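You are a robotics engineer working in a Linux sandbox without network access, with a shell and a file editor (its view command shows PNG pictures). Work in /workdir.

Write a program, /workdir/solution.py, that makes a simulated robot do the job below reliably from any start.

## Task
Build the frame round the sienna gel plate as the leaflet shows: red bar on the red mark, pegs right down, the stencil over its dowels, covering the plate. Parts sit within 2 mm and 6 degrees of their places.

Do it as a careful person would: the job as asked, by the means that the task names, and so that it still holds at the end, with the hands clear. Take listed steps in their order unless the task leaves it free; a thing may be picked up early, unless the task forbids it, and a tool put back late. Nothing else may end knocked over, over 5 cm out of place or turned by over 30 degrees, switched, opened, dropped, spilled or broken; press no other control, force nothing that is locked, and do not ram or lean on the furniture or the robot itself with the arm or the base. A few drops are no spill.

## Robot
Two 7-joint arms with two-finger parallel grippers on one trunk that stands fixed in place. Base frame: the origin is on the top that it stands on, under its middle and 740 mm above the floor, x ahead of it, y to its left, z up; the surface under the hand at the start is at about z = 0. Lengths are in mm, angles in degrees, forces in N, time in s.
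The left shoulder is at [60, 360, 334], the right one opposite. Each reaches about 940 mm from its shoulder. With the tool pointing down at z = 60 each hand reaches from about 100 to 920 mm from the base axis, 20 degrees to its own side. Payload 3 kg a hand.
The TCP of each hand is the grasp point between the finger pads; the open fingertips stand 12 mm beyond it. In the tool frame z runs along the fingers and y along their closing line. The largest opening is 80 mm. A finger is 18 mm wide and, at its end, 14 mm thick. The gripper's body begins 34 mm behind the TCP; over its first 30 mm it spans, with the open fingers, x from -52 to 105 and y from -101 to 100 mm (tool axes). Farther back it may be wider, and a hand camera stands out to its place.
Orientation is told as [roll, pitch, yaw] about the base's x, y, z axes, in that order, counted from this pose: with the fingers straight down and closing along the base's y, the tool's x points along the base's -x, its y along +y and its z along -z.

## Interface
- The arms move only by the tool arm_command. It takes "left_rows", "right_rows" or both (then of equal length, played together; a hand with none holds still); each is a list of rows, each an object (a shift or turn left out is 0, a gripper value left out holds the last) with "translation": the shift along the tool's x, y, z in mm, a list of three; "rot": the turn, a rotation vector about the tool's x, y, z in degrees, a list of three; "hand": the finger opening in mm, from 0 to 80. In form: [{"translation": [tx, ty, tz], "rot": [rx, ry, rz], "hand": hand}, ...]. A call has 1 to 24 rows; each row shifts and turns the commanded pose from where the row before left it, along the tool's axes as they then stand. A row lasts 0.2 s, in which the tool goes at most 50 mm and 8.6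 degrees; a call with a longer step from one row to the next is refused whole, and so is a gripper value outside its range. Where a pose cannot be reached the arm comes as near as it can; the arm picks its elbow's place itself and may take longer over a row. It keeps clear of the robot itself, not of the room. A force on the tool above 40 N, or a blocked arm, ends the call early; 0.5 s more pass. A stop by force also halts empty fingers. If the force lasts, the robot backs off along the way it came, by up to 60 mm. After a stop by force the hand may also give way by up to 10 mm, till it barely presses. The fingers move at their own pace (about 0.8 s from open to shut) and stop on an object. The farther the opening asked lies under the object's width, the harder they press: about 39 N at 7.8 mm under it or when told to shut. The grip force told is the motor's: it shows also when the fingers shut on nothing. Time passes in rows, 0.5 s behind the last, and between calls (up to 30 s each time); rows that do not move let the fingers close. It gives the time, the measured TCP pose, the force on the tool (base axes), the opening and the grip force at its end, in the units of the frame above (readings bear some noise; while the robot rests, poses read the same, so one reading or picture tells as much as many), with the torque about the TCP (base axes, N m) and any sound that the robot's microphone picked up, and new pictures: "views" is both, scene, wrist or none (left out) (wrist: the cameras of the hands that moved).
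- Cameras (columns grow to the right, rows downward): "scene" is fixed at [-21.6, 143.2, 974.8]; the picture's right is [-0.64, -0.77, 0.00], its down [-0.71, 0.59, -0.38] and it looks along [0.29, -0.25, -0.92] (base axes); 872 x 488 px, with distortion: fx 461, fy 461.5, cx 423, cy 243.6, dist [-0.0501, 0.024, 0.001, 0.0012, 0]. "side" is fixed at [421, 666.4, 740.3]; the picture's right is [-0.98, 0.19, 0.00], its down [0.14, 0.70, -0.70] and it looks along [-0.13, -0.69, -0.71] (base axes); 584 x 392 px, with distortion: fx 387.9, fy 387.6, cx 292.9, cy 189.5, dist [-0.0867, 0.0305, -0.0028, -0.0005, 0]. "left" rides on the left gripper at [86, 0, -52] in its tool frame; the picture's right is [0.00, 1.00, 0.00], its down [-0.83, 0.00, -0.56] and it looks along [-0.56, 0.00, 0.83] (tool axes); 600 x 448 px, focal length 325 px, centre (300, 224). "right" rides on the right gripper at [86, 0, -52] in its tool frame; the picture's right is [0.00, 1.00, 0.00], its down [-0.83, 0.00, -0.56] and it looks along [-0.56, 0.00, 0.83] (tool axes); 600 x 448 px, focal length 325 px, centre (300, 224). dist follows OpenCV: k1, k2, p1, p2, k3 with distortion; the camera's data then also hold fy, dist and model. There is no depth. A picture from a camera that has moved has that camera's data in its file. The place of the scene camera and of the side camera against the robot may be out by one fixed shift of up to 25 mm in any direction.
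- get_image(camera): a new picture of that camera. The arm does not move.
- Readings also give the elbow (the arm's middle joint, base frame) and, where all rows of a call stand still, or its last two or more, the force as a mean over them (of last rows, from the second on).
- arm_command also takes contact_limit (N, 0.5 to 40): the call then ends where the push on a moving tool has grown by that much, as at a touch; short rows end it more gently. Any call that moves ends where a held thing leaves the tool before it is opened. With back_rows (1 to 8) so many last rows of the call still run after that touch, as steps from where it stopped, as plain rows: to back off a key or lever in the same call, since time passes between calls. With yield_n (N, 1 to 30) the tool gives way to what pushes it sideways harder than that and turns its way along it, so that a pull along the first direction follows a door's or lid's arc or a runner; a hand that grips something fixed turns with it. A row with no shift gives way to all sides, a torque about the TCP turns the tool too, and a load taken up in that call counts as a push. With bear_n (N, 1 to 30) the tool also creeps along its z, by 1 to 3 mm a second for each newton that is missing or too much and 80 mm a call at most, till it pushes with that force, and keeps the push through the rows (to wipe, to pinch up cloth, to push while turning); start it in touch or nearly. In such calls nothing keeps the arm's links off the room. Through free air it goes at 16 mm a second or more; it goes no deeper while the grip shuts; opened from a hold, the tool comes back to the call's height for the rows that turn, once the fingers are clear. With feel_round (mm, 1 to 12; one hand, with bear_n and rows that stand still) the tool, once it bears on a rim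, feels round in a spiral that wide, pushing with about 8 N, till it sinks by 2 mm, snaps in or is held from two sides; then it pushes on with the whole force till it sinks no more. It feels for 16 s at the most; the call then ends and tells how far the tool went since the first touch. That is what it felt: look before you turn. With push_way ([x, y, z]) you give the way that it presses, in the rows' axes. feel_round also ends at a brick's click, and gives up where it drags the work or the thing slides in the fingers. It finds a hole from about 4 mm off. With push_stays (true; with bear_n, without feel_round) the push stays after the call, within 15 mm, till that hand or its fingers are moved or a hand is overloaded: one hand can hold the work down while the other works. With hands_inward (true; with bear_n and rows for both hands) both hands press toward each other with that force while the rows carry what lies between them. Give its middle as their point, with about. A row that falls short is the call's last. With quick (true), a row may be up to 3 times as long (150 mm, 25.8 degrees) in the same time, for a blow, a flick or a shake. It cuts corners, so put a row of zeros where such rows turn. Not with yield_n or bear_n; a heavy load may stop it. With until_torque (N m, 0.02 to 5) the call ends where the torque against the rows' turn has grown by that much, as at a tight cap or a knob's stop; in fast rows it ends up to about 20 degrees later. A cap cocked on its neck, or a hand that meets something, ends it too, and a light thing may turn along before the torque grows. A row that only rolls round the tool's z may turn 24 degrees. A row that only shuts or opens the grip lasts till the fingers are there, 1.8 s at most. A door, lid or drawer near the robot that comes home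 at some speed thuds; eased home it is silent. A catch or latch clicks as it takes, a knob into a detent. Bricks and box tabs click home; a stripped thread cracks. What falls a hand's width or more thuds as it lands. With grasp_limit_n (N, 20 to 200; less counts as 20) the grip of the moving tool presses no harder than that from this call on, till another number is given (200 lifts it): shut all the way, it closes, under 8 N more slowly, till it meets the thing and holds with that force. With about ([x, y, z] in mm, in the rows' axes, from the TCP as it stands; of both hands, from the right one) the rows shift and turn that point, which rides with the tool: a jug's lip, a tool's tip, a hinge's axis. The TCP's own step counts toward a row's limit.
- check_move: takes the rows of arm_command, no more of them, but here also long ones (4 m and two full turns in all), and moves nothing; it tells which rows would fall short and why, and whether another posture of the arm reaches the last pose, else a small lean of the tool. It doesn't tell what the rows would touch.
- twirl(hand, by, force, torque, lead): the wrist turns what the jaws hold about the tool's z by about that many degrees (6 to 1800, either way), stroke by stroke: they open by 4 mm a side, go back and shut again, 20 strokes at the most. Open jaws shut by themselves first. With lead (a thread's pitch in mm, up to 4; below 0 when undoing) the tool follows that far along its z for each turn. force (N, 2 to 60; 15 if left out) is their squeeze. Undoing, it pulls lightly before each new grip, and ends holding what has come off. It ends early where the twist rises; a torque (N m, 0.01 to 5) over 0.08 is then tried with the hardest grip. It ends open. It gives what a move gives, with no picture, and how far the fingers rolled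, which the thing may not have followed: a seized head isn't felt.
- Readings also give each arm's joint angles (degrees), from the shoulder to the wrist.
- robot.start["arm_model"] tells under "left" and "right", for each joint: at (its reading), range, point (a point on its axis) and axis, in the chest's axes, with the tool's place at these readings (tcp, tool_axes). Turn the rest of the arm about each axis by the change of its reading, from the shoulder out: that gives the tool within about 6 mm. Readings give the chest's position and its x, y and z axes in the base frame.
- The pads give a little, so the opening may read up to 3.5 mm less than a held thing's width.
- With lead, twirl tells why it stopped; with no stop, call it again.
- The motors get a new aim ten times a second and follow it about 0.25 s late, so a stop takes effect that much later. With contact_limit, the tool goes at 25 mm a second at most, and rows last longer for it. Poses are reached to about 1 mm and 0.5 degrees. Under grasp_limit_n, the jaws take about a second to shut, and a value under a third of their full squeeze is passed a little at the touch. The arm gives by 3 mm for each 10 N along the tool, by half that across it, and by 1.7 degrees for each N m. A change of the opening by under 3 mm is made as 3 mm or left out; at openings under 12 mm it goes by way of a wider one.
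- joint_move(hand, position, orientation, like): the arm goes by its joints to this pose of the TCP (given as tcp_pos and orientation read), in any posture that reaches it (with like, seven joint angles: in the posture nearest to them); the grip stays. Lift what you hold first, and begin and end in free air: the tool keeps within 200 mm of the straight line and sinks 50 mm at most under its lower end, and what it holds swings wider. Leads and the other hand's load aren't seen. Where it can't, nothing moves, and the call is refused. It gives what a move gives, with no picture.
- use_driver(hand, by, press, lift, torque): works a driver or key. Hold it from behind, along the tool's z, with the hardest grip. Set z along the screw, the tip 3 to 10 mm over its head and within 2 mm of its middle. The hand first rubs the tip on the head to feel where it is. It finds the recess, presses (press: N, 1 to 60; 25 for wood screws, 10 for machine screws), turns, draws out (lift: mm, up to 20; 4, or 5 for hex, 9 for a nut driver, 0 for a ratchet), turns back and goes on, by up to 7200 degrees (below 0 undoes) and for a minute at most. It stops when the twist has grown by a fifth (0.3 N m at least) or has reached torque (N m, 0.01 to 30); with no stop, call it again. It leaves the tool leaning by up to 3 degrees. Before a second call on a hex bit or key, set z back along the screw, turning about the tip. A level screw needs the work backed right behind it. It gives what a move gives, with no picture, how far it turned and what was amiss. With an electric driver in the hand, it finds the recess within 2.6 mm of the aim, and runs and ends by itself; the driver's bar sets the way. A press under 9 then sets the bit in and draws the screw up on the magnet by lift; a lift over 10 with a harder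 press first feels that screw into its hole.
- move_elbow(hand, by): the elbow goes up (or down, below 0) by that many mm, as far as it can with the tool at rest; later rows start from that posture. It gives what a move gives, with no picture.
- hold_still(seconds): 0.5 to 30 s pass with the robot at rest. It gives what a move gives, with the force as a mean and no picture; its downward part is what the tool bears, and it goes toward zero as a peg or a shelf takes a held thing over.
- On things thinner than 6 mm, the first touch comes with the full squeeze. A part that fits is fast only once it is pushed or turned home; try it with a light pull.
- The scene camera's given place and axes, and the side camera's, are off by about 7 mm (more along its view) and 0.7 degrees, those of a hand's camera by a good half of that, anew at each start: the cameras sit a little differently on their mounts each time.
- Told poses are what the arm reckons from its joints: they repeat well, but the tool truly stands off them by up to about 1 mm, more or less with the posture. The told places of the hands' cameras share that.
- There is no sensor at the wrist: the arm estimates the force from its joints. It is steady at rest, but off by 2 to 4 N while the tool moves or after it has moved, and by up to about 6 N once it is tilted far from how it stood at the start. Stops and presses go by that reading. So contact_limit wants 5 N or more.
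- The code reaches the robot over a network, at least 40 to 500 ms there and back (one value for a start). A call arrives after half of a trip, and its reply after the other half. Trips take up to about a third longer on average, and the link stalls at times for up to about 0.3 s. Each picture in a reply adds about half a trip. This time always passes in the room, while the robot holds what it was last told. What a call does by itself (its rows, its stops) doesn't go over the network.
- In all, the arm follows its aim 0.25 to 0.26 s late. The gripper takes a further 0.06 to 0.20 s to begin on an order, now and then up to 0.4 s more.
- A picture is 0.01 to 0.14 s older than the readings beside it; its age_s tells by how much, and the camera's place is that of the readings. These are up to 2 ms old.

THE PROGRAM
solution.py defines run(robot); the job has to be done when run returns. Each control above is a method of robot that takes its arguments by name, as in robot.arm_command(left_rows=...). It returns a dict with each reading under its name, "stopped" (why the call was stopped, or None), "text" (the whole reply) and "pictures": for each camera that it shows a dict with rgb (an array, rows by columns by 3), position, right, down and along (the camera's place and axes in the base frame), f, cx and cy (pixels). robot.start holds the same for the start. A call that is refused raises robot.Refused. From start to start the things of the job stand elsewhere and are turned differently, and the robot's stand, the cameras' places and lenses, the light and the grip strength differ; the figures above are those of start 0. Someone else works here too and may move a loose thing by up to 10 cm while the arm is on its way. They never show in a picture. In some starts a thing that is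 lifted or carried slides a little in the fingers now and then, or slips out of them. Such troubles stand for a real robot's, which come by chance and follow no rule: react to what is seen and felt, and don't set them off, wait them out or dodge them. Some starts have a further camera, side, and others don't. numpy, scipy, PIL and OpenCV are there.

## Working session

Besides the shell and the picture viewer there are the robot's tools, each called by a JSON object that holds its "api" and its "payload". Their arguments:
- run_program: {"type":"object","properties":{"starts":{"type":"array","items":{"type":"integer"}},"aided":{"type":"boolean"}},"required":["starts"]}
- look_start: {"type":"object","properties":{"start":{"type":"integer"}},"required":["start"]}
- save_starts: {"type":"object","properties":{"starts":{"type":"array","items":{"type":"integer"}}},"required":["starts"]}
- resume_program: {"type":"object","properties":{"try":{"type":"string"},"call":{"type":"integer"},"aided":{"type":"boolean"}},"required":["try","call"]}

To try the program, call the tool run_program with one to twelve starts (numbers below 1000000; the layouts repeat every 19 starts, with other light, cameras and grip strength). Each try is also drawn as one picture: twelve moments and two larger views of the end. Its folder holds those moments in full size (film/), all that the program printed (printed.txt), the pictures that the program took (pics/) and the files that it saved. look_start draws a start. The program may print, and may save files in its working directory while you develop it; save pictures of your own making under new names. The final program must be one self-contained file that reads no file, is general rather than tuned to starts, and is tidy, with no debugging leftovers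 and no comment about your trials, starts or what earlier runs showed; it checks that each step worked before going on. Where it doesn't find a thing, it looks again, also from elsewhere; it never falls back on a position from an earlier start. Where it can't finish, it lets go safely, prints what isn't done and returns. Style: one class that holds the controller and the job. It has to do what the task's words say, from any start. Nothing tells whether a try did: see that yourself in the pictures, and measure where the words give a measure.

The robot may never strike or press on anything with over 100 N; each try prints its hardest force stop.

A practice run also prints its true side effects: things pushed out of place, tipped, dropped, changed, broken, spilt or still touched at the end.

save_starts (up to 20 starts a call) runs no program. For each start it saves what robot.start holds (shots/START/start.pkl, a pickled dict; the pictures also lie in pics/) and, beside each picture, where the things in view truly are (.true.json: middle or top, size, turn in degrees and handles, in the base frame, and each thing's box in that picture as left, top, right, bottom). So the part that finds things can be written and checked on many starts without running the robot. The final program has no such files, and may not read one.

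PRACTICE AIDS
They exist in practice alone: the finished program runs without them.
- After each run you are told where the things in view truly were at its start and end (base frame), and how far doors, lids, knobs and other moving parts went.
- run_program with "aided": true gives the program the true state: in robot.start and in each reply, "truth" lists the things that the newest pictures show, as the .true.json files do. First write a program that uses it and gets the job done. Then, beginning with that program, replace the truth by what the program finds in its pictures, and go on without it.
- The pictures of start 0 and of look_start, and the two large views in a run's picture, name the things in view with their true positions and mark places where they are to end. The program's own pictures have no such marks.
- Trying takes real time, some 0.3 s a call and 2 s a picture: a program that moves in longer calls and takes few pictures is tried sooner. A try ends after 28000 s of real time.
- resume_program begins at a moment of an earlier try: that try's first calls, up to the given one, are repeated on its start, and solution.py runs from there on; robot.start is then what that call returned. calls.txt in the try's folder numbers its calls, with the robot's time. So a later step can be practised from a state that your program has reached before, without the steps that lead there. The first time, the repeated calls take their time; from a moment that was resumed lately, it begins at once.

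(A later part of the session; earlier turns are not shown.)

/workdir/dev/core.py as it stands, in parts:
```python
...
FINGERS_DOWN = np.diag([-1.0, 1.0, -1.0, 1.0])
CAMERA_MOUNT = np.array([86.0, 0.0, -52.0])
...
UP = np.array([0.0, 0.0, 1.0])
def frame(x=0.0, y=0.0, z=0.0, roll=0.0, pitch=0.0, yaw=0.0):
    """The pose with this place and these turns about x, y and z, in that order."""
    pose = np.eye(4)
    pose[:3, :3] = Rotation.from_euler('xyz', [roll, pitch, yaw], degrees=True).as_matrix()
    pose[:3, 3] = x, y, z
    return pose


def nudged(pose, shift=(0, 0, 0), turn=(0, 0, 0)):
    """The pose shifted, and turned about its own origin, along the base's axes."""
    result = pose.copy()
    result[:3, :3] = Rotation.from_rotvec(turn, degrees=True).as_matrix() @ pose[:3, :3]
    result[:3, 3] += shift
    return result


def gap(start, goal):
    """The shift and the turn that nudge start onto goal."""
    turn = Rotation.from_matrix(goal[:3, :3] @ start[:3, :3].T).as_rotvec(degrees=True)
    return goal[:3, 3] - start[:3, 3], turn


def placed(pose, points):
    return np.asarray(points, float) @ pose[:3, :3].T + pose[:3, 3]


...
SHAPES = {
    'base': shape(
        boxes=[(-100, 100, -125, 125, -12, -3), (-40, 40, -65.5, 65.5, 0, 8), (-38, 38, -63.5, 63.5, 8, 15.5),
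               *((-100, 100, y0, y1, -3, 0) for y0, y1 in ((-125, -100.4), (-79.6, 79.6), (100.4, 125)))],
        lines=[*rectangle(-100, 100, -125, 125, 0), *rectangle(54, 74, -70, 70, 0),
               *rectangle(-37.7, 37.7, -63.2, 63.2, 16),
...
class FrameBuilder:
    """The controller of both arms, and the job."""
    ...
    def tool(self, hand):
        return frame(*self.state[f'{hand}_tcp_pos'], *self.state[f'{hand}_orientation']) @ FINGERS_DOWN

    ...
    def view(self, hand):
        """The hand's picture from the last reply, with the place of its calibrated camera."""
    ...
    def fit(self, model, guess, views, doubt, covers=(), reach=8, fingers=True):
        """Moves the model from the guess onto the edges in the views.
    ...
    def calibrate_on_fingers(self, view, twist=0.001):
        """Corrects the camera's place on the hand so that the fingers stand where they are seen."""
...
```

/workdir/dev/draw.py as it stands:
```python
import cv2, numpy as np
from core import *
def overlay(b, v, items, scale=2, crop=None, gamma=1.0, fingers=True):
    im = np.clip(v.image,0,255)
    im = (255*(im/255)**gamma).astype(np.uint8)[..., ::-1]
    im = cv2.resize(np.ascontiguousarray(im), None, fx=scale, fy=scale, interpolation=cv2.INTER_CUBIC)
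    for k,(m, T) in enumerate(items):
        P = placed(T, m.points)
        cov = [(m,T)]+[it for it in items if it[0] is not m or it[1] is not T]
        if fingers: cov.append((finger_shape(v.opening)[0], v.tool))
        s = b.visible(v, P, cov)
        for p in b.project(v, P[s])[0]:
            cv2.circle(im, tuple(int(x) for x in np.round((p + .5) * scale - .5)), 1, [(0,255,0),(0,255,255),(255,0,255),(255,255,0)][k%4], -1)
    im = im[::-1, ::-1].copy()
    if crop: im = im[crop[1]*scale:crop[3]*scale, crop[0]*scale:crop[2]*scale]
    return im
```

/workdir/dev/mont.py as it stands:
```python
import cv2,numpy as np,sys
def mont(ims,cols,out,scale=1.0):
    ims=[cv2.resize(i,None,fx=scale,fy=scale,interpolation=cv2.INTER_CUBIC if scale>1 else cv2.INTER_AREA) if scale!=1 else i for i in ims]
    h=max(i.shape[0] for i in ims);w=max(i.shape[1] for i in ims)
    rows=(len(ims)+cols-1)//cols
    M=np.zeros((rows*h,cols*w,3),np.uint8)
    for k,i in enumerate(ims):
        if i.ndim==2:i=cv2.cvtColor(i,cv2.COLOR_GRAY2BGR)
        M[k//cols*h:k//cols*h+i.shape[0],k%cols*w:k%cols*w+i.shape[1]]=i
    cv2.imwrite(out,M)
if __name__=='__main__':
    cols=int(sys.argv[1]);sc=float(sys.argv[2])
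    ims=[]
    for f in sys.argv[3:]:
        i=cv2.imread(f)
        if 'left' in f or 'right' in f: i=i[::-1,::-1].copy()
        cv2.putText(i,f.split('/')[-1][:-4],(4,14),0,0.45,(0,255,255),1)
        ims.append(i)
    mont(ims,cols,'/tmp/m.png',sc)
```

{"api": "run_program", "payload": {"starts": [0], "aided": true}}

```text
start 0: the program ran to its end; ended at 432 s after 174 calls; force stops 3, the hardest at 45 N; side effects: none; picture: runs/012_start0/film.png
truly, at the start (base frame, mm): dark side bar middle [385.0, 183.0, 22.0], turned -88.0 degrees; dark side bar middle [385.0, -167.0, 22.0], turned -92.0 degrees; pale front bar middle [385.0, -227.0, 20.0], turned 1.0 degrees; red back bar middle [385.0, -287.0, 20.0], turned -1.0 degrees; yellow peg middle [245.0, -167.0, 30.0], turned -90.0 degrees; yellow peg middle [245.0, -217.0, 30.0], turned -90.0 degrees; yellow peg middle [245.0, -267.0, 30.0], turned -90.0 degrees; yellow peg middle [245.0, -317.0, 30.0], turned -90.0 degrees; register dowel middle [232.0, 155.0, 30.0], turned 81.0 degrees; register dowel middle [245.0, 258.0, 30.0], turned -90.0 degrees; framed pebble stencil middle [351.0, 309.0, 19.0], turned -145.0 degrees; frame leaflet middle [620.0, 8.0, 133.0], turned -90.0 degrees; frame project board middle [355.0, 8.0, 16.0], turned -90.0 degrees; gel plate base middle [320.0, 8.0, 26.0], turned -90.0 degrees; teal t-shirt middle [329.0, -496.0, 32.0], its own corners (two of the hem, then the upper outer ends) [[241.0, -504.0, 2.0], [314.0, -491.0, 1.0], [374.0, -594.0, 1.0], [270.0, -420.0, 1.0]], the middle of its top edge [416.0, -519.0, 2.0], 21% lying open
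truly, at the end (base frame, mm): dark side bar middle [321.0, 95.0, 33.0], turned -89.0 degrees; dark side bar middle [321.0, -83.0, 32.0], turned -92.0 degrees; pale front bar middle [270.0, 6.0, 50.0], turned 81.0 degrees; red back bar middle [387.0, 6.0, 40.0], turned 90.0 degrees; yellow peg middle [246.0, -167.0, 30.0], turned -90.0 degrees; yellow peg middle [246.0, -217.0, 30.0], turned -90.0 degrees; yellow peg middle [246.0, -267.0, 30.0], turned -90.0 degrees; yellow peg middle [246.0, -317.0, 30.0], turned -90.0 degrees; register dowel middle [233.0, 155.0, 30.0], turned 81.0 degrees; register dowel middle [246.0, 258.0, 30.0], turned -90.0 degrees; framed pebble stencil middle [352.0, 309.0, 19.0], turned -145.0 degrees; gel plate base middle [321.0, 8.0, 26.0], turned -90.0 degrees; frame project board middle [356.0, 8.0, 16.0], turned -90.0 degrees; frame leaflet middle [620.0, 8.0, 133.0], turned -90.0 degrees; spotted cloth middle [332.0, 521.0, 15.0], its own corners [[468.0, 591.0, 1.0], [253.0, 601.0, 1.0], [205.0, 443.0, 1.0], [448.0, 453.0, 2.0]], 38% lying open
, 30.8] 270.8 []
  held q0.17 [-0.24  0.11  0.59  0.01  0.09  0.3 ] support q0.64 [-0.08 -0.44 -0.12 -0.01 -0.   -0.  ]
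red bar 8 off [-0.  0.  0.]
   [stop] stopped in row 12 (right hand): the force on the tool passed its limit at 45 N (the readings are from after th
   roll [ 1.18  2.67 12.82  0.52 -0.13  0.13] [0.1, -1.1, -1.4] 284.5 []
see pale bar 0.91 [0.73 0.26 0.44 0.07 0.38 0.11]
grip 19.1 39.1
  held q0.08 [ 0.14 -0.01 -0.17 -0.45  0.01 -0.37] support q0.71 [-0.39  0.66  0.51  0.01 -0.17 -0.01]
pale bar 0 off [ 0.35 -0.59 -0.13]
   roll [ 1.63  3.03 11.04  0.49 -0.63 -0.09] [-8.3, -5.2, 35.2] 312.9 []
  held q0.10 [ 0.04  0.   -0.05  0.05  0.    0.05] support q0.73 [-0.18  0.34 -0.15 -0.04 -0.03  0.02]
pale bar 1 off [-0.22 -0.58  0.35]
   roll [ 0.41  2.52  9.18  0.19 -0.4   0.04] [-5.3, -4.8, 30.8] 327.6 []
  held q0.47 [ 0.79 -0.11 -0.94 -0.79  0.06 -0.67] support q0.74 [ 0.03  0.08 -0.04  0.01  0.01 -0.03]
pale bar 2 off [-0.25  0.16 -0.05]
   [stop] stopped in row 11 (right hand): the force on the tool passed its limit at 42 N (the readings are from after th
   roll [ 0.15  2.25 11.98 -0.09 -1.04  0.08] [-0.8, -1.5, -0.2] 341.0 []
  held q0.46 [-0.19 -0.02  0.21  0.56 -0.02  0.49] support q0.72 [ 0.03  0.06  0.19 -0.03  0.02  0.03]
pale bar 3 off [0.79 0.66 0.13]
   roll [-0.57  3.29 11.48  0.09 -0.68  0.25] [-7.2, -7.4, 33.6] 355.4 []
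  held q0.44 [-0.03 -0.    0.04  0.11 -0.    0.1 ] support q0.64 [ 0.    0.39 -0.09  0.02 -0.    0.  ]
pale bar 4 off [-1.1   0.03  0.14]
   roll [-0.46 -1.02  1.01  0.07 -0.48 -0.35] [-5.0, -1.5, 9.0] 368.2 []
  held q0.43 [ 0.26  0.02 -0.27  0.37  0.02  0.35] support q0.64 [-0.   -0.32 -0.17 -0.02 -0.    0.01]
pale bar 5 off [ 0.5  -0.31  0.36]
   roll [-0.37  3.11 11.63 -0.05 -0.96  0.38] [-5.6, -6.4, 32.8] 382.9 []
  held q0.47 [-0.11  0.    0.12 -0.19 -0.01 -0.17] support q0.66 [-0.05  0.81 -0.    0.02  0.03 -0.02]
pale bar 6 off [-0.66 -0.33  0.19]
   roll [-0.12  0.6   7.59  0.24 -0.2   0.14] [-6.2, -4.7, 29.3] 396.3 []
  held q0.45 [-0.3   0.04  0.36 -0.68 -0.03 -0.56] support q0.74 [-0.05 -0.3   0.05 -0.   -0.    0.01]
pale bar 7 off [0.02 1.   0.04]
   roll [-2.2   0.59  3.5   0.57 -0.12 -0.04] [-4.3, -2.0, 12.9] 410.5 []
  held q0.48 [ 0.16  0.01 -0.18  0.41  0.01  0.37] support q0.72 [-0.    0.17 -0.04 -0.02 -0.01  0.01]
pale bar 8 off [-0. -0. -0.]
   roll [ 0.53  2.48 10.38  0.31 -0.81 -0.09] [-5.7, -3.8, 31.1] 423.8 []
calib right 0.5882384446680778 [ 1.41  0.62 -0.71  0.09 -0.    0.02]
cpu 3 s
```

```bash
cd /workdir && cat $(ls -d runs/* | tail -1)/printed.txt | cut -c1-220
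```

```text
calib right 0.8815143247505575 [ 0.22 -0.11 -0.62  0.04 -0.01  0.01]
see side bar 0.84 [0.09 0.14 0.19 0.1  0.02 0.15]
grip 19.1 39.1
  held q0.56 [ 0.17 -0.74 -0.16  0.16 -0.62  0.02] support q0.90 [-0.78 -0.04  0.52  0.12 -0.2   0.25]
0 off [ 0.06 -0.07  0.13]
   roll [ 0.16 -0.34  0.09  0.09 -0.19 -0.09] [1.6, -2.6, 6.8] 28.4 []
  held q0.55 [ 0.09  0.06  0.63  0.21 -0.29 -0.22] support q0.90 [ 0.21 -0.31  0.13 -0.   -0.   -0.03]
1 off [ 0.05 -0.27  0.07]
   roll [ 0.06  0.43 -0.22  0.31 -0.37  0.02] [-0.1, -4.6, 4.7] 39.8 []
  held q0.57 [-0.16 -0.09  0.31  0.2  -0.22 -0.21] support q0.90 [-0.11  0.32 -0.2   0.02 -0.01  0.05]
2 off [ 0.65  0.47 -0.14]
   roll [ 1.    0.42  0.72  0.08 -0.08 -0.34] [2.3, -4.6, 7.8] 51.4 []
  held q0.56 [-0.16  0.21 -0.77 -0.16  0.2   0.33] support q0.90 [ 0.4   0.05 -0.15 -0.03 -0.04  0.08]
3 off [-0.63 -0.31  0.01]
   roll [-0.43 -0.07 -0.15  0.56 -0.03 -0.2 ] [3.8, -5.1, 0.6] 62.5 []
  held q0.56 [ 0.04 -0.11  0.48  0.06 -0.22  0.01] support q0.90 [-0.57 -0.35  0.16  0.05  0.04 -0.15]
4 off [-0. -0. -0.]
   roll [-0.25 -0.02  0.04  0.17 -0.1  -0.14] [1.9, -5.1, 4.2] 73.9 []
see side bar 0.84 [ 0.13  0.41 -0.27 -0.03 -0.12  0.12]
grip 19.1 38.8
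  held q0.58 [-0.2  -0.12 -0.39  0.11  0.31  0.18] support q0.89 [ 0.3   1.07 -0.31 -0.13 -0.05 -0.2 ]
0 off [-0.37 -0.27 -0.06]
   roll [-0.42  0.07 -0.39  0.02  0.17  0.09] [2.4, -1.2, 3.3] 97.5 []
  held q0.60 [ 0.1   0.23  0.43  0.28  0.33 -0.05] support q0.89 [ 0.03  0.03  0.02  0.01  0.01 -0.01]
1 off [ 0.21  0.52 -0.03]
   roll [ 0.06  0.27  0.01 -0.11 -0.02  0.14] [2.0, -1.8, 2.3] 109.0 []
  held q0.60 [-0.03  0.27 -0.11  0.26  0.33 -0.06] support q0.90 [ 0.39  0.11 -0.05 -0.    0.07  0.03]
2 off [ 0.68 -0.33  0.07]
   roll [ 0.21  0.07 -0.25 -0.05  0.15  0.15] [-1.8, -2.2, 4.7] 120.0 []
  held q0.57 [ 0.14 -0.35  0.19  0.05  0.22  0.02] support q0.89 [-0.01 -0.39  0.15 -0.04  0.03 -0.01]
3 off [ 0.45  0.05 -0.15]
   roll [-0.09  0.58 -0.23 -0.46  0.04  0.07] [0.9, -3.7, 1.8] 131.6 []
  held q0.54 [ 0.38 -0.17  0.81  0.04 -1.33 -0.39] support q0.88 [-0.24  0.21 -0.1   0.04 -0.07 -0.04]
4 off [-0. -0.  0.]
   roll [ 0.09  0.06  0.31 -0.26  0.38 -0.18] [0.1, 0.2, 4.6] 142.8 []
see red bar 0.90 [0.18 0.36 0.03 0.05 0.23 0.1 ]
grip 19.1 39.0
  held q0.21 [-0.12  0.95  0.76 -0.13 -0.02  0.34] support q0.66 [ 2.26 -0.76 -0.07 -0.02  0.16  0.15]
red bar 0 off [-0.5  -0.1  -0.03]
   roll [ 3.03  1.05  8.72 -0.   -0.49  0.09] [0.1, -2.6, 20.0] 171.0 []
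  held q0.24 [-1.06  0.05  0.18  0.06 -0.06 -0.19] support q0.64 [ 0.23 -1.21  0.03 -0.02  0.06 -0.05]
red bar 1 off [0.27 0.11 0.07]
   roll [ 1.47  2.41  9.32 -0.23 -0.81 -0.04] [-0.1, -1.1, 26.0] 186.1 []
  held q0.16 [-0.68 -0.94  1.34 -0.73 -0.04 -0.18] support q0.70 [ 0.   -0.77  0.13 -0.05  0.05 -0.05]
red bar 2 off [-0.33 -0.06  0.16]
   roll [ 1.06  7.04 12.48  1.2  -0.87  0.3 ] [-4.3, 4.8, 35.3] 199.8 []
  held q0.20 [ 0.88  2.04 -0.09 -0.99  0.02  0.1 ] support q0.65 [ 0.79 -0.22 -0.22 -0.01  0.01  0.02]
red bar 3 off [ 0.75 -0.63  0.3 ]
   roll [ 2.24  4.67 12.53 -0.48 -0.86  0.38] [-6.7, -1.8, 33.8] 214.2 []
  held q0.17 [-0.22  0.4  -0.53  0.17  0.01  0.12] support q0.66 [ 0.16 -0.43  0.15 -0.01 -0.02  0.04]
red bar 4 off [0.67 0.39 0.05]
   roll [ 1.98  4.36  9.78  0.8  -0.72 -0.15] [-2.2, -1.1, 24.9] 227.6 []
  held q0.21 [0.23 0.32 1.98 0.05 0.   0.12] support q0.64 [ 0.08 -0.31 -0.02  0.01  0.01  0.03]
red bar 5 off [-0.16  0.73  0.39]
   [stop] stopped in row 18 (right hand): the force on the tool passed its limit at 43 N (the readings are from after th
   roll [-0.21  3.06 13.14 -0.16 -0.33  0.76] [0.4, 1.1, -1.8] 242.7 []
  held q0.21 [-0.01  0.28 -0.67 -0.05  0.1   0.12] support q0.62 [ 0.15 -0.08 -0.05  0.05 -0.01  0.03]
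red bar 6 off [0.9  0.66 0.07]
   roll [ 1.75  4.34 10.19  1.15 -0.72  0.04] [-3.1, -2.4, 29.8] 256.3 []
  held q0.18 [-0.23 -0.65  0.41 -0.06 -0.01 -0.06] support q0.64 [-0.09  0.6   0.14 -0.02 -0.01 -0.03]
red bar 7 off [-0.6  -0.    0.13]
   roll [ 0.69  2.33 10.77 -0.1  -0.62  0.22] [-3.3, 0.2, 30.8] 270.8 []
  held q0.17 [-0.24  0.11  0.59  0.01  0.09  0.3 ] support q0.64 [-0.08 -0.44 -0.12 -0.01 -0.   -0.  ]
red bar 8 off [-0.  0.  0.]
   [stop] stopped in row 12 (right hand): the force on the tool passed its limit at 45 N (the readings are from after th
   roll [ 1.18  2.67 12.82  0.52 -0.13  0.13] [0.1, -1.1, -1.4] 284.5 []
see pale bar 0.91 [0.73 0.26 0.44 0.07 0.38 0.11]
grip 19.1 39.1
  held q0.08 [ 0.14 -0.01 -0.17 -0.45  0.01 -0.37] support q0.71 [-0.39  0.66  0.51  0.01 -0.17 -0.01]
pale bar 0 off [ 0.35 -0.59 -0.13]
   roll [ 1.63  3.03 11.04  0.49 -0.63 -0.09] [-8.3, -5.2, 35.2] 312.9 []
  held q0.10 [ 0.04  0.   -0.05  0.05  0.    0.05] support q0.73 [-0.18  0.34 -0.15 -0.04 -0.03  0.02]
pale bar 1 off [-0.22 -0.58  0.35]
   roll [ 0.41  2.52  9.18  0.19 -0.4   0.04] [-5.3, -4.8, 30.8] 327.6 []
  held q0.47 [ 0.79 -0.11 -0.94 -0.79  0.06 -0.67] support q0.74 [ 0.03  0.08 -0.04  0.01  0.01 -0.03]
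pale bar 2 off [-0.25  0.16 -0.05]
   [stop] stopped in row 11 (right hand): the force on the tool passed its limit at 42 N (the readings are from after th
   roll [ 0.15  2.25 11.98 -0.09 -1.04  0.08] [-0.8, -1.5, -0.2] 341.0 []
  held q0.46 [-0.19 -0.02  0.21  0.56 -0.02  0.49] support q0.72 [ 0.03  0.06  0.19 -0.03  0.02  0.03]
pale bar 3 off [0.79 0.66 0.13]
   roll [-0.57  3.29 11.48  0.09 -0.68  0.25] [-7.2, -7.4, 33.6] 355.4 []
  held q0.44 [-0.03 -0.    0.04  0.11 -0.    0.1 ] support q0.64 [ 0.    0.39 -0.09  0.02 -0.    0.  ]
pale bar 4 off [-1.1   0.03  0.14]
   roll [-0.46 -1.02  1.01  0.07 -0.48 -0.35] [-5.0, -1.5, 9.0] 368.2 []
  held q0.43 [ 0.26  0.02 -0.27  0.37  0.02  0.35] support q0.64 [-0.   -0.32 -0.17 -0.02 -0.    0.01]
pale bar 5 off [ 0.5  -0.31  0.36]
   roll [-0.37  3.11 11.63 -0.05 -0.96  0.38] [-5.6, -6.4, 32.8] 382.9 []
  held q0.47 [-0.11  0.    0.12 -0.19 -0.01 -0.17] support q0.66 [-0.05  0.81 -0.    0.02  0.03 -0.02]
pale bar 6 off [-0.66 -0.33  0.19]
   roll [-0.12  0.6   7.59  0.24 -0.2   0.14] [-6.2, -4.7, 29.3] 396.3 []
  held q0.45 [-0.3   0.04  0.36 -0.68 -0.03 -0.56] support q0.74 [-0.05 -0.3   0.05 -0.   -0.    0.01]
pale bar 7 off [0.02 1.   0.04]
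   roll [-2.2   0.59  3.5   0.57 -0.12 -0.04] [-4.3, -2.0, 12.9] 410.5 []
  held q0.48 [ 0.16  0.01 -0.18  0.41  0.01  0.37] support q0.72 [-0.    0.17 -0.04 -0.02 -0.01  0.01]
pale bar 8 off [-0. -0. -0.]
   roll [ 0.53  2.48 10.38  0.31 -0.81 -0.09] [-5.7, -3.8, 31.1] 423.8 []
calib right 0.5882384446680778 [ 1.41  0.62 -0.71  0.09 -0.    0.02]
cpu 3 s
```

```bash
cd /workdir; python - <<'E'
import pickle,sys,cv2,numpy as np
sys.path.insert(0,'dev')
from mont import mont
L=pickle.load(open('runs/012_start0/log.pkl','rb'))
idx=[i for i,(n,k,r) in enumerate(L) if 'right' in r.get('pictures',{})]
print(idx)
ims=[]
for i in [idx[14],idx[15],idx[16],idx[17],idx[25],idx[-1]]:
    im=L[i][2]['pictures']['right']['rgb'][::-1,::-1,::-1]
    im=np.ascontiguousarray((255*(im/255)**.7).astype(np.uint8)); cv2.putText(im,str(i),(4,14),0,.5,(0,255,255)); ims.append(im)
mont(ims,3,'/tmp/m.png')
for i in range(idx[14]-3,idx[17]):
    r=L[i][2]; print(i,r['right_tcp_pos'],r['right_orientation'],r['right_force'],r['right_wrist_torque'],[(t['name'][:6],t['centre'],t['yaw'],t['tilt']) for t in r.get('truth',[]) if 'side' in t['name'] or 'red' in t['name']] if r.get('pictures') else '')
E
```

```text
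[0, 3, 4, 10, 15, 20, 25, 30, 36, 42, 47, 52, 57, 62, 69, 75, 80, 85, 90, 95, 100, 105, 110, 115, 122, 128, 133, 138, 143, 148, 153, 158, 163, 168, 174]
66 [319.5, 99.1, 44.5] [-1.1, 0.3, 0.2] [0.1, 1.5, -2.0] [0.01, 0.01, -0.11] 
67 [319.4, 99.0, 102.3] [-1.1, 0.3, 0.2] [1.1, 1.3, -3.2] [0.09, -0.07, 0.04] 
68 [385.1, -250.0, 108.7] [0.4, -0.2, 0.2] [1.2, 2.5, -2.6] [-0.28, 0.01, -0.11] 
69 [384.7, -286.8, 93.3] [-0.1, 0.1, -1.1] [-1.2, -0.6, -1.1] [0.13, -0.51, 0.09] [('dark s', [319.0, 99.0, 31.0], -90.0, 0), ('dark s', [319.0, -82.0, 31.0], -90.0, 0), ('red ba', [385.0, -287.0, 20.0], -1.0, 0)]
70 [385.3, -286.6, 48.1] [-0.2, 0.1, -1.1] [0.4, -1.5, -0.6] [0.11, 0.08, -0.07] 
71 [385.4, -286.7, 32.4] [0.2, -0.1, -0.6] [-0.7, 0.2, -1.3] [0.21, -0.17, 0.08] 
72 [385.3, -286.8, 32.5] [0.2, -0.1, -0.7] [-1.2, 0.5, -1.0] [0.17, -0.38, 0.12] 
73 [385.6, -287.1, 88.0] [0.3, -0.1, -0.7] [1.8, 0.1, -2.4] [0.04, 0.18, -0.18] 
74 [384.2, 8.9, 98.9] [0.0, -0.4, 90.2] [1.2, -1.2, -2.1] [0.28, -0.13, 0.06] 
75 [383.7, 8.4, 67.6] [0.0, -0.3, 90.1] [0.7, 0.3, -2.0] [0.26, 0.08, 0.17] [('dark s', [319.0, 99.0, 31.0], -90.0, 0), ('dark s', [319.0, -82.0, 31.0], -90.0, 0), ('red ba', [384.0, 8.0, 55.0], 90.0, 0)]
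76 [385.8, 9.1, 54.7] [4.6, -0.6, 90.1] [-1.2, -1.7, -0.5] [0.19, -0.33, 0.1] 
77 [389.6, 8.2, 52.1] [0.9, -0.4, 90.2] [0.3, 0.9, 6.2] [0.06, -0.25, 0.06] 
78 [389.2, 8.2, 51.9] [-0.4, -0.5, 90.2] [0.1, -2.6, 20.0] [-0.01, -0.2, -0.08] 
79 [387.1, 6.7, 66.3] [0.2, -0.5, 90.2] [2.4, 1.2, -2.5] [0.06, 0.27, -0.01] 
80 [386.3, 7.3, 67.1] [0.2, -0.4, 90.2] [1.6, 1.5, -2.0] [-0.21, 0.03, -0.05] [('dark s', [319.0, 98.0, 31.0], -90.0, 0), ('dark s', [319.0, -82.0, 31.0], -90.0, 0), ('red ba', [387.0, 7.0, 55.0], 90.0, 0)]
81 [387.9, 10.1, 63.2] [5.2, 2.9, 90.4] [0.3, -1.5, -0.1] [0.58, -0.11, -0.2] 
82 [388.2, 7.8, 56.6] [4.6, 0.3, 90.2] [-3.3, -0.8, 20.6] [-0.21, -0.09, 0.0] 
83 [388.9, 8.3, 52.3] [-0.6, -0.2, 90.2] [-0.1, -1.1, 26.0] [0.12, -0.25, 0.0] 
84 [386.4, 5.4, 63.5] [0.2, 0.3, 90.0] [0.5, -1.3, -1.4] [0.39, 0.04, -0.06] 
```

View /tmp/m.png

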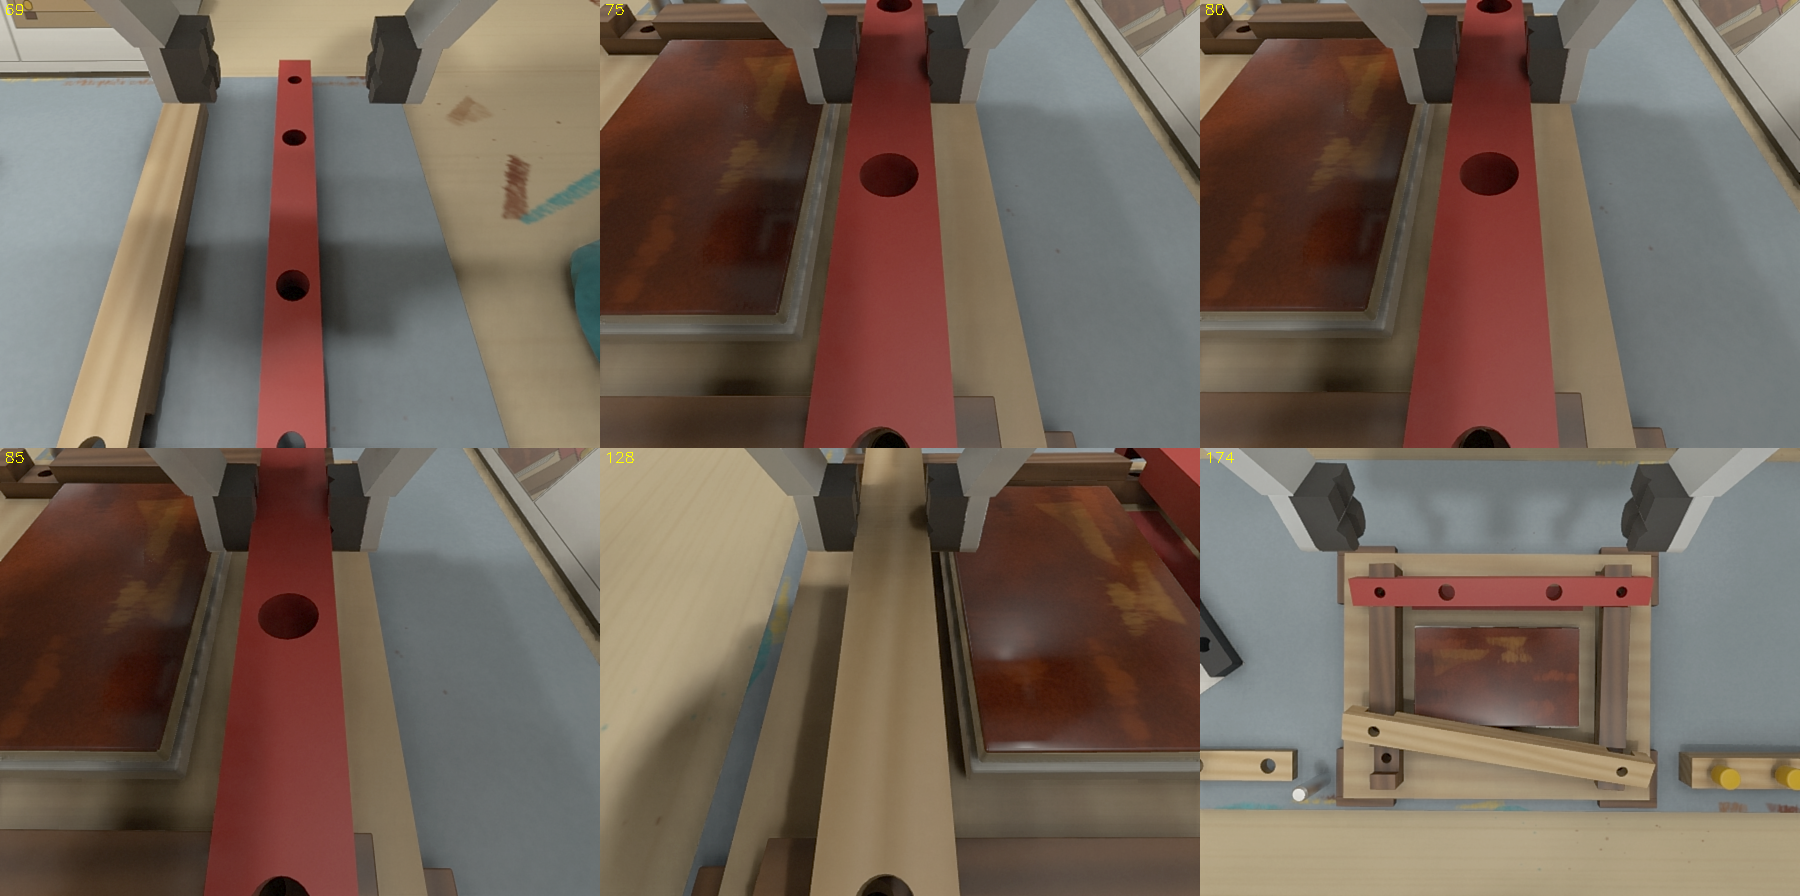

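```bash
cd /workdir && cat > /tmp/a.py <<'E'
import sys; sys.path.insert(0,'dev')
from core import *
from draw import overlay
from mont import mont
import pickle
np.set_printoptions(precision=2,suppress=True,linewidth=150)
L=pickle.load(open('runs/012_start0/log.pkl','rb'))
class R: start=L[0][2]
b=FrameBuilder(R)
b.state=L[3][2]; v=b.view('right'); b.calibrate_on_fingers(v)
T, q = b.fit(SHAPES['base'], frame(320, 8, 24), [v], (5, 5, 5, 1, 1, 1))
v.camera = nudged(v.camera, turn=np.degrees(np.cross(T[:3, 2], UP)))
b.calibrate_on_fingers(v, 0.5)
ims=[]
for i,kind,x in ((75,'red bar',384),(128,'pale bar',256)):
    b.state=L[i][2]; v=b.view('right')
    bar=v.tool@frame(0,0,12.6)@FINGERS_DOWN
    B=frame(319.5,8.3,24)
    cov=[(SHAPES['side bar'],B@frame(0,s*90,6.5)) for s in (1,-1)]
    P,q=b.fit(SHAPES[kind],bar,[v],(3,1,2,1,2,1))
    T,q2=b.fit(SHAPES['base'],B,[v],(3,3,1.5,.3,.3,.5),covers=[(SHAPES[kind],P),*cov]); print(q,q2,np.hstack(gap(B,T)),np.hstack(gap(bar,P)))
    ims.append(overlay(b,v,[(SHAPES[kind],bar),(SHAPES['base'],B),*cov],2,gamma=.6))
    ims.append(overlay(b,v,[(SHAPES[kind],P),(SHAPES['base'],T),*cov],2,gamma=.6))
mont(ims,2,'/tmp/m.png',0.8)
E
python /tmp/a.py
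```

```text
0.21359598722549186 0.6516570166339064 [ 2.64 -0.52 -0.49 -0.02 -0.03  0.12] [-0.16  0.72  0.99 -0.45 -0.03  0.04]
0.0809087660822283 0.4997003729410705 [-0.85 -1.69  3.44 -0.05 -0.01  0.09] [-0.01  0.    0.01 -0.39  0.   -0.32]
```

View /tmp/m.png

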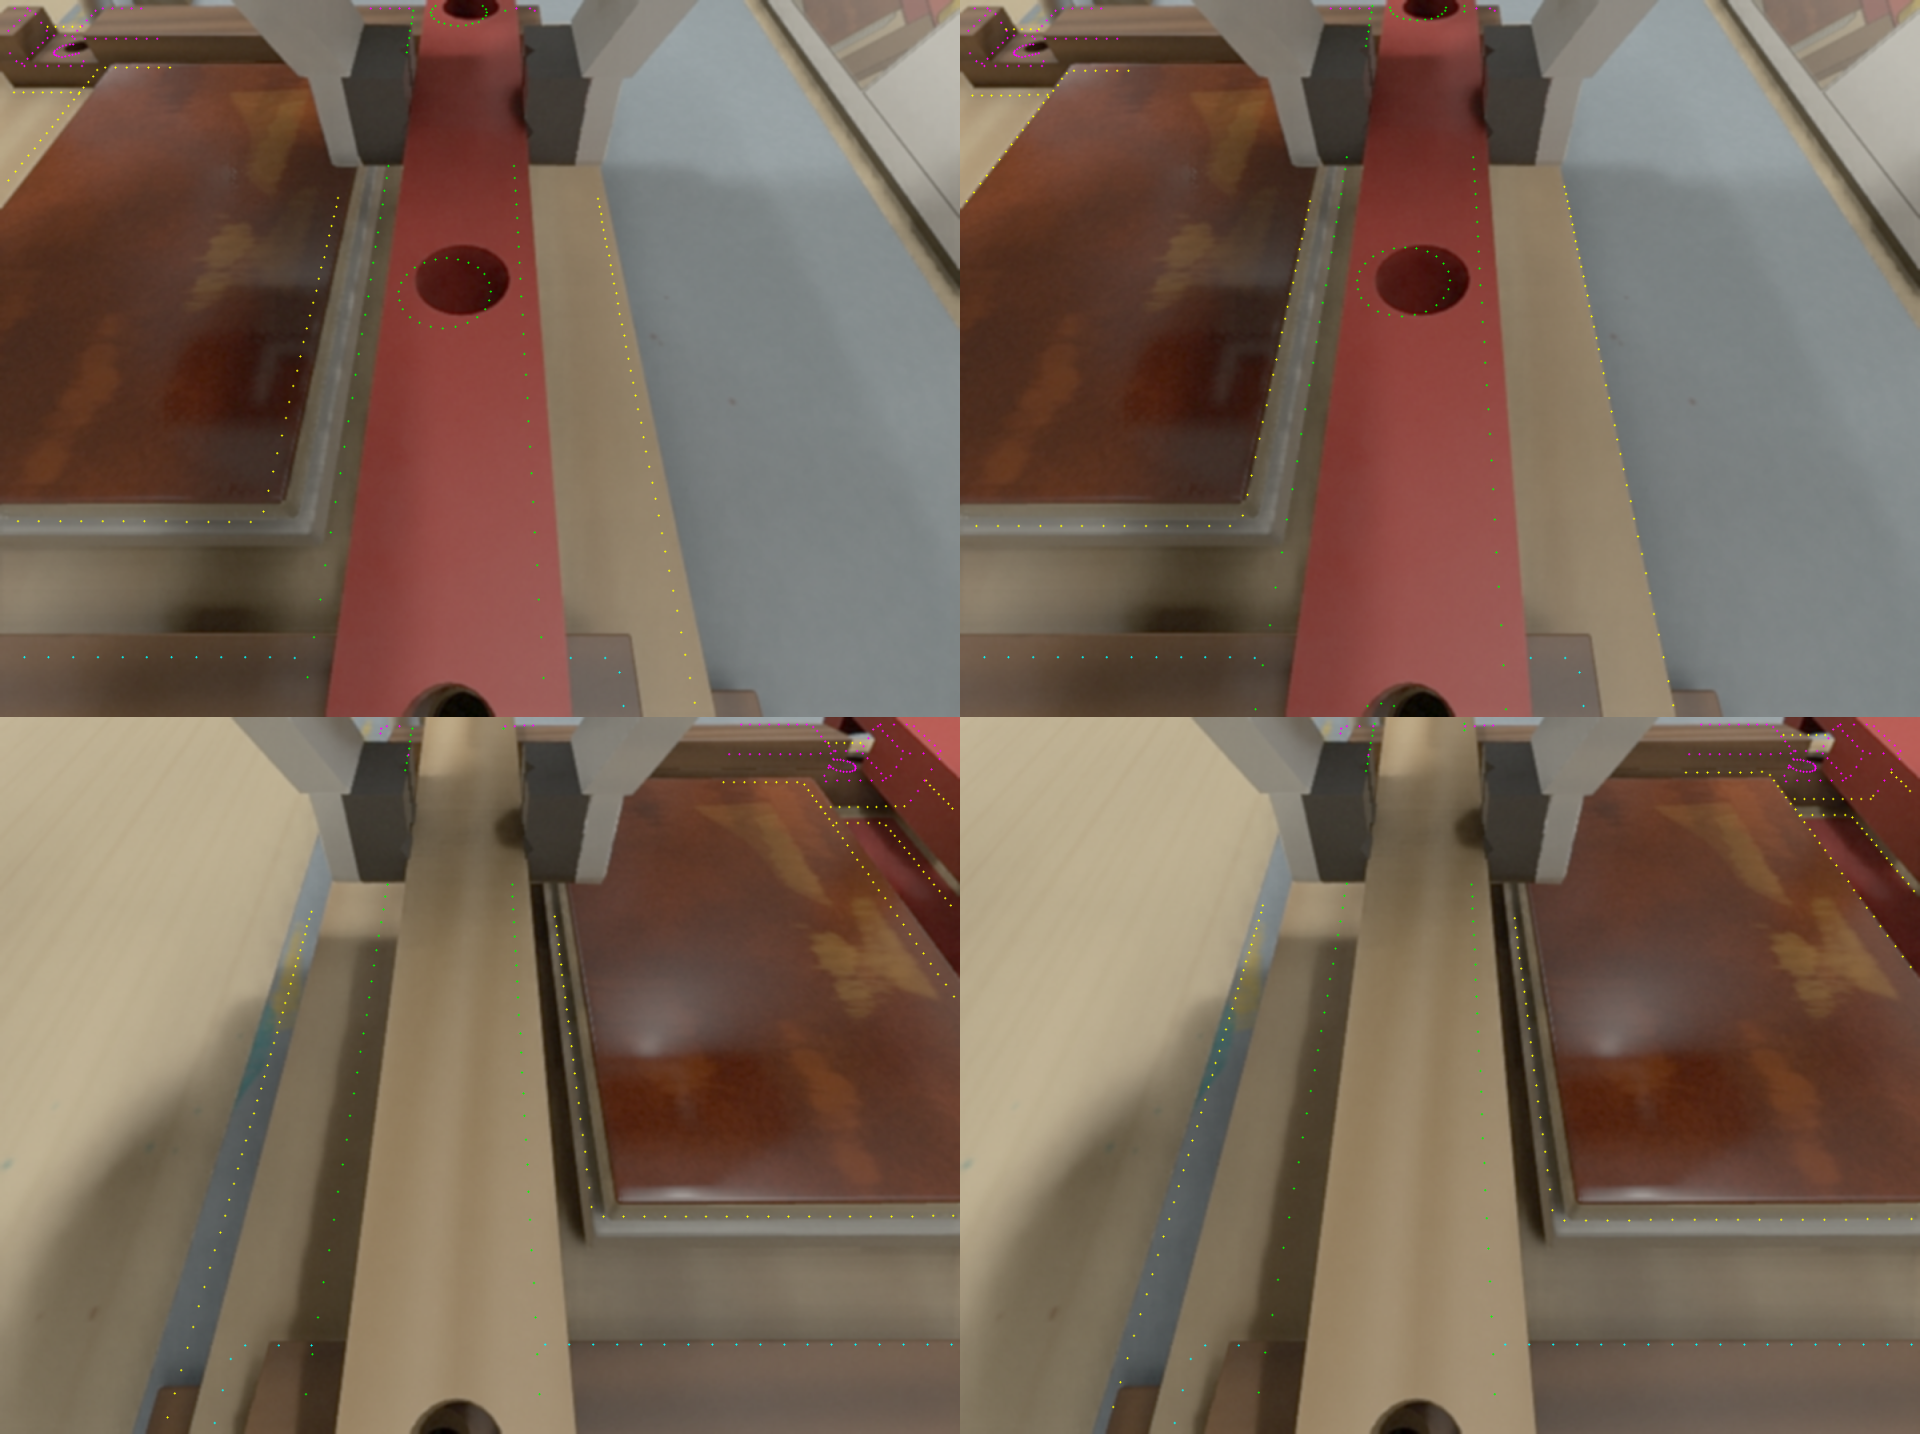

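```bash
cd /workdir && cat > /tmp/a.py <<'E'
import sys; sys.path.insert(0,'dev')
from core import *
import pickle
np.set_printoptions(precision=2,suppress=True,linewidth=150)
L=pickle.load(open('runs/012_start0/log.pkl','rb'))
class R: start=L[0][2]
b=FrameBuilder(R)
nom=frame(86,0,-52); nom[:3,:3]=np.c_[[0,1,0],[-np.cos(np.radians(34)),0,-np.sin(np.radians(34))],[-np.sin(np.radians(34)),0,np.cos(np.radians(34))]]
def show(r,h):
    b.state=r; b.camera_fix={}; v=b.view(h)
    M=inv(v.tool)@v.told; e=np.hstack(gap(nom,M)); eb=np.hstack(gap(v.tool@nom,v.told))
    b.calibrate_on_fingers(v)
    print(h,r[h+'_orientation'],'tool',e,'base',eb,'fing',placed(inv(v.tool),v.camera[:3,3])-CAMERA_MOUNT)
for i in (0,3,4,10,15,69,75,80,122,128,174): show(L[i][2],'right')
print(L[3][2]['pictures']['right']['right'],L[3][2]['pictures']['right']['position'])
for n,r in pickle.load(open('runs/008_start16/log.pkl','rb')):
    if n=='cal':
      for h in r['pictures']: show(r,h)
E
python /tmp/a.py
```

```text
right [0.0, -0.2, 0.2] tool [ 0.31  2.4  -0.2   0.04 -0.12  0.07] base [-0.32  2.4   0.2  -0.04 -0.12 -0.07] fing [ 2.37 -1.99  5.05]
right [-0.3, 34.3, -0.3] tool [ 0.69  2.51 -0.36 -0.01 -0.11  0.1 ] base [-0.36  2.51  0.68 -0.05 -0.11 -0.09] fing [ 2.34 -1.97  5.05]
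right [0.3, 0.0, -2.3] tool [ 0.25  2.22 -0.79  0.02 -0.12  0.03] base [-0.16  2.22  0.8  -0.02 -0.12 -0.03] fing [ 2.39 -2.09  5.26]
right [-0.2, -0.4, 0.1] tool [ 0.23  2.37 -0.41  0.03 -0.12  0.04] base [-0.24  2.37  0.4  -0.03 -0.12 -0.04] fing [ 2.09 -1.98  5.87]
right [-0.1, 0.1, 0.4] tool [ 0.08  2.41 -0.55  0.03 -0.16  0.05] base [-0.09  2.41  0.55 -0.03 -0.16 -0.04] fing [ 2.07 -1.97  5.94]
right [-0.1, 0.1, -1.1] tool [ 0.35  2.35 -0.05  0.05 -0.14  0.12] base [-0.31  2.36  0.05 -0.05 -0.14 -0.12] fing [ 2.3  -1.91  5.33]
right [0.0, -0.3, 90.1] tool [-1.97 -0.05 -0.04 -0.11 -0.24  0.1 ] base [ 0.05  1.97  0.05  0.24  0.11 -0.1 ] fing [ 2.11 -2.02  6.13]
right [0.2, -0.4, 90.2] tool [-2.26 -0.32 -0.19 -0.09 -0.23  0.11] base [ 0.32  2.26  0.2   0.22  0.09 -0.11] fing [ 2.16 -2.    6.07]
right [-0.2, 0.2, 0.9] tool [ 0.35  2.37 -0.01 -0.   -0.11  0.06] base [-0.39  2.37  0.    0.   -0.11 -0.06] fing [ 2.09 -2.04  5.38]
right [0.2, -0.7, 89.9] tool [-2.03 -0.26 -0.43 -0.05 -0.15  0.09] base [ 0.27  2.03  0.45  0.15  0.05 -0.09] fing [ 2.1  -1.99  6.  ]
right [0.1, 33.9, 0.3] tool [ 0.58  2.21 -0.3  -0.01 -0.1   0.06] base [-0.32  2.21  0.57 -0.03 -0.1  -0.06] fing [ 2.17 -2.02  5.09]
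[ 0.    1.   -0.01] [331.1  11.3 290.5]
left [-0.1, 34.1, -0.1] tool [-0.02 -1.56  0.81 -0.03 -0.16 -0.04] base [-0.44 -1.56 -0.67  0.04 -0.16  0.02] fing [ 3.17  1.59 -5.3 ]
left [0.1, 10.2, 0.2] tool [ 0.18 -1.55  0.55 -0.   -0.1  -0.01] base [-0.27 -1.55 -0.51  0.01 -0.1   0.01] fing [ 3.06  1.68 -5.41]
left [0.1, 30.1, -45.0] tool [-0.62 -0.97 -0.11 -0.02 -0.16  0.01] base [-0.27 -1.11 -0.22 -0.1  -0.12 -0.02] fing [ 3.15  1.67 -5.29]
left [0.1, 30.0, -90.0] tool [-1.24 -0.11 -0.21  0.09 -0.23  0.01] base [-0.11 -1.18 -0.43 -0.23  0.08  0.04] fing [ 3.22  1.82 -5.17]
left [0.0, 4.8, -89.9] tool [-0.98  0.04  0.33  0.04 -0.15 -0.01] base [ 0.04 -0.95 -0.41 -0.15  0.04  0.01] fing [ 3.17  1.72 -5.28]
left [-0.2, 25.0, -135.2] tool [-0.93  1.04  0.08  0.03 -0.23  0.05] base [ 0.16 -1.31 -0.47 -0.13  0.2  -0.03] fing [ 3.19  1.8  -5.18]
left [-0.2, 30.0, 30.0] tool [ 0.66 -1.2   0.77 -0.12 -0.21 -0.01] base [-0.23 -1.52 -0.33  0.2  -0.13 -0.06] fing [ 3.27  1.51 -5.21]
left [0.3, 34.0, -19.7] tool [-0.29 -1.07  0.04 -0.05 -0.13  0.02] base [-0.16 -1.08 -0.2  -0.01 -0.13 -0.05] fing [ 3.12  1.63 -5.34]
right [-0.2, 34.0, -0.1] tool [ 2.11 -1.26  0.95 -0.05 -0.19 -0.04] base [-2.28 -1.26  0.4   0.07 -0.19  0.01] fing [ 2.41 -1.37  4.12]
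right [0.0, 10.1, -0.2] tool [ 2.11 -1.17 -0.16 -0.01 -0.1  -0.01] base [-2.05 -1.16  0.52  0.02 -0.1   0.01] fing [ 2.33 -1.28  4.  ]
right [0.3, 29.8, 45.2] tool [ 2.33  0.45  1.06 -0.04 -0.18 -0.06] base [-2.12 -1.49  0.24  0.17 -0.08  0.03] fing [ 2.33 -1.36  4.1 ]
right [-0.2, 30.2, 90.2] tool [ 1.44  1.69  0.14 -0.09 -0.19  0.01] base [-1.69 -1.33  0.6   0.19  0.07 -0.05] fing [ 2.39 -1.31  4.11]
right [0.0, 4.9, 89.8] tool [ 1.77  1.91  0.01 -0.04 -0.3   0.03] base [-1.92 -1.76  0.14  0.3   0.03 -0.04] fing [ 2.44 -1.2   4.29]
right [0.3, 25.0, 135.1] tool [-0.03  2.14 -0.69 -0.02 -0.27  0.  ] base [-1.74 -1.29  0.63  0.18  0.2  -0.01] fing [ 2.48 -1.23  4.24]
right [0.1, 30.0, -30.2] tool [ 1.4  -1.87  0.38 -0.   -0.17 -0.05] base [-2.16 -0.91  0.37 -0.06 -0.16  0.04] fing [ 2.44 -1.33  4.09]
right [0.0, 34.2, 20.2] tool [ 2.31 -0.05  1.14 -0.03 -0.17 -0.03] base [-2.38 -0.93  0.35  0.1  -0.15  0.01] fing [ 2.37 -1.31  4.09]
```

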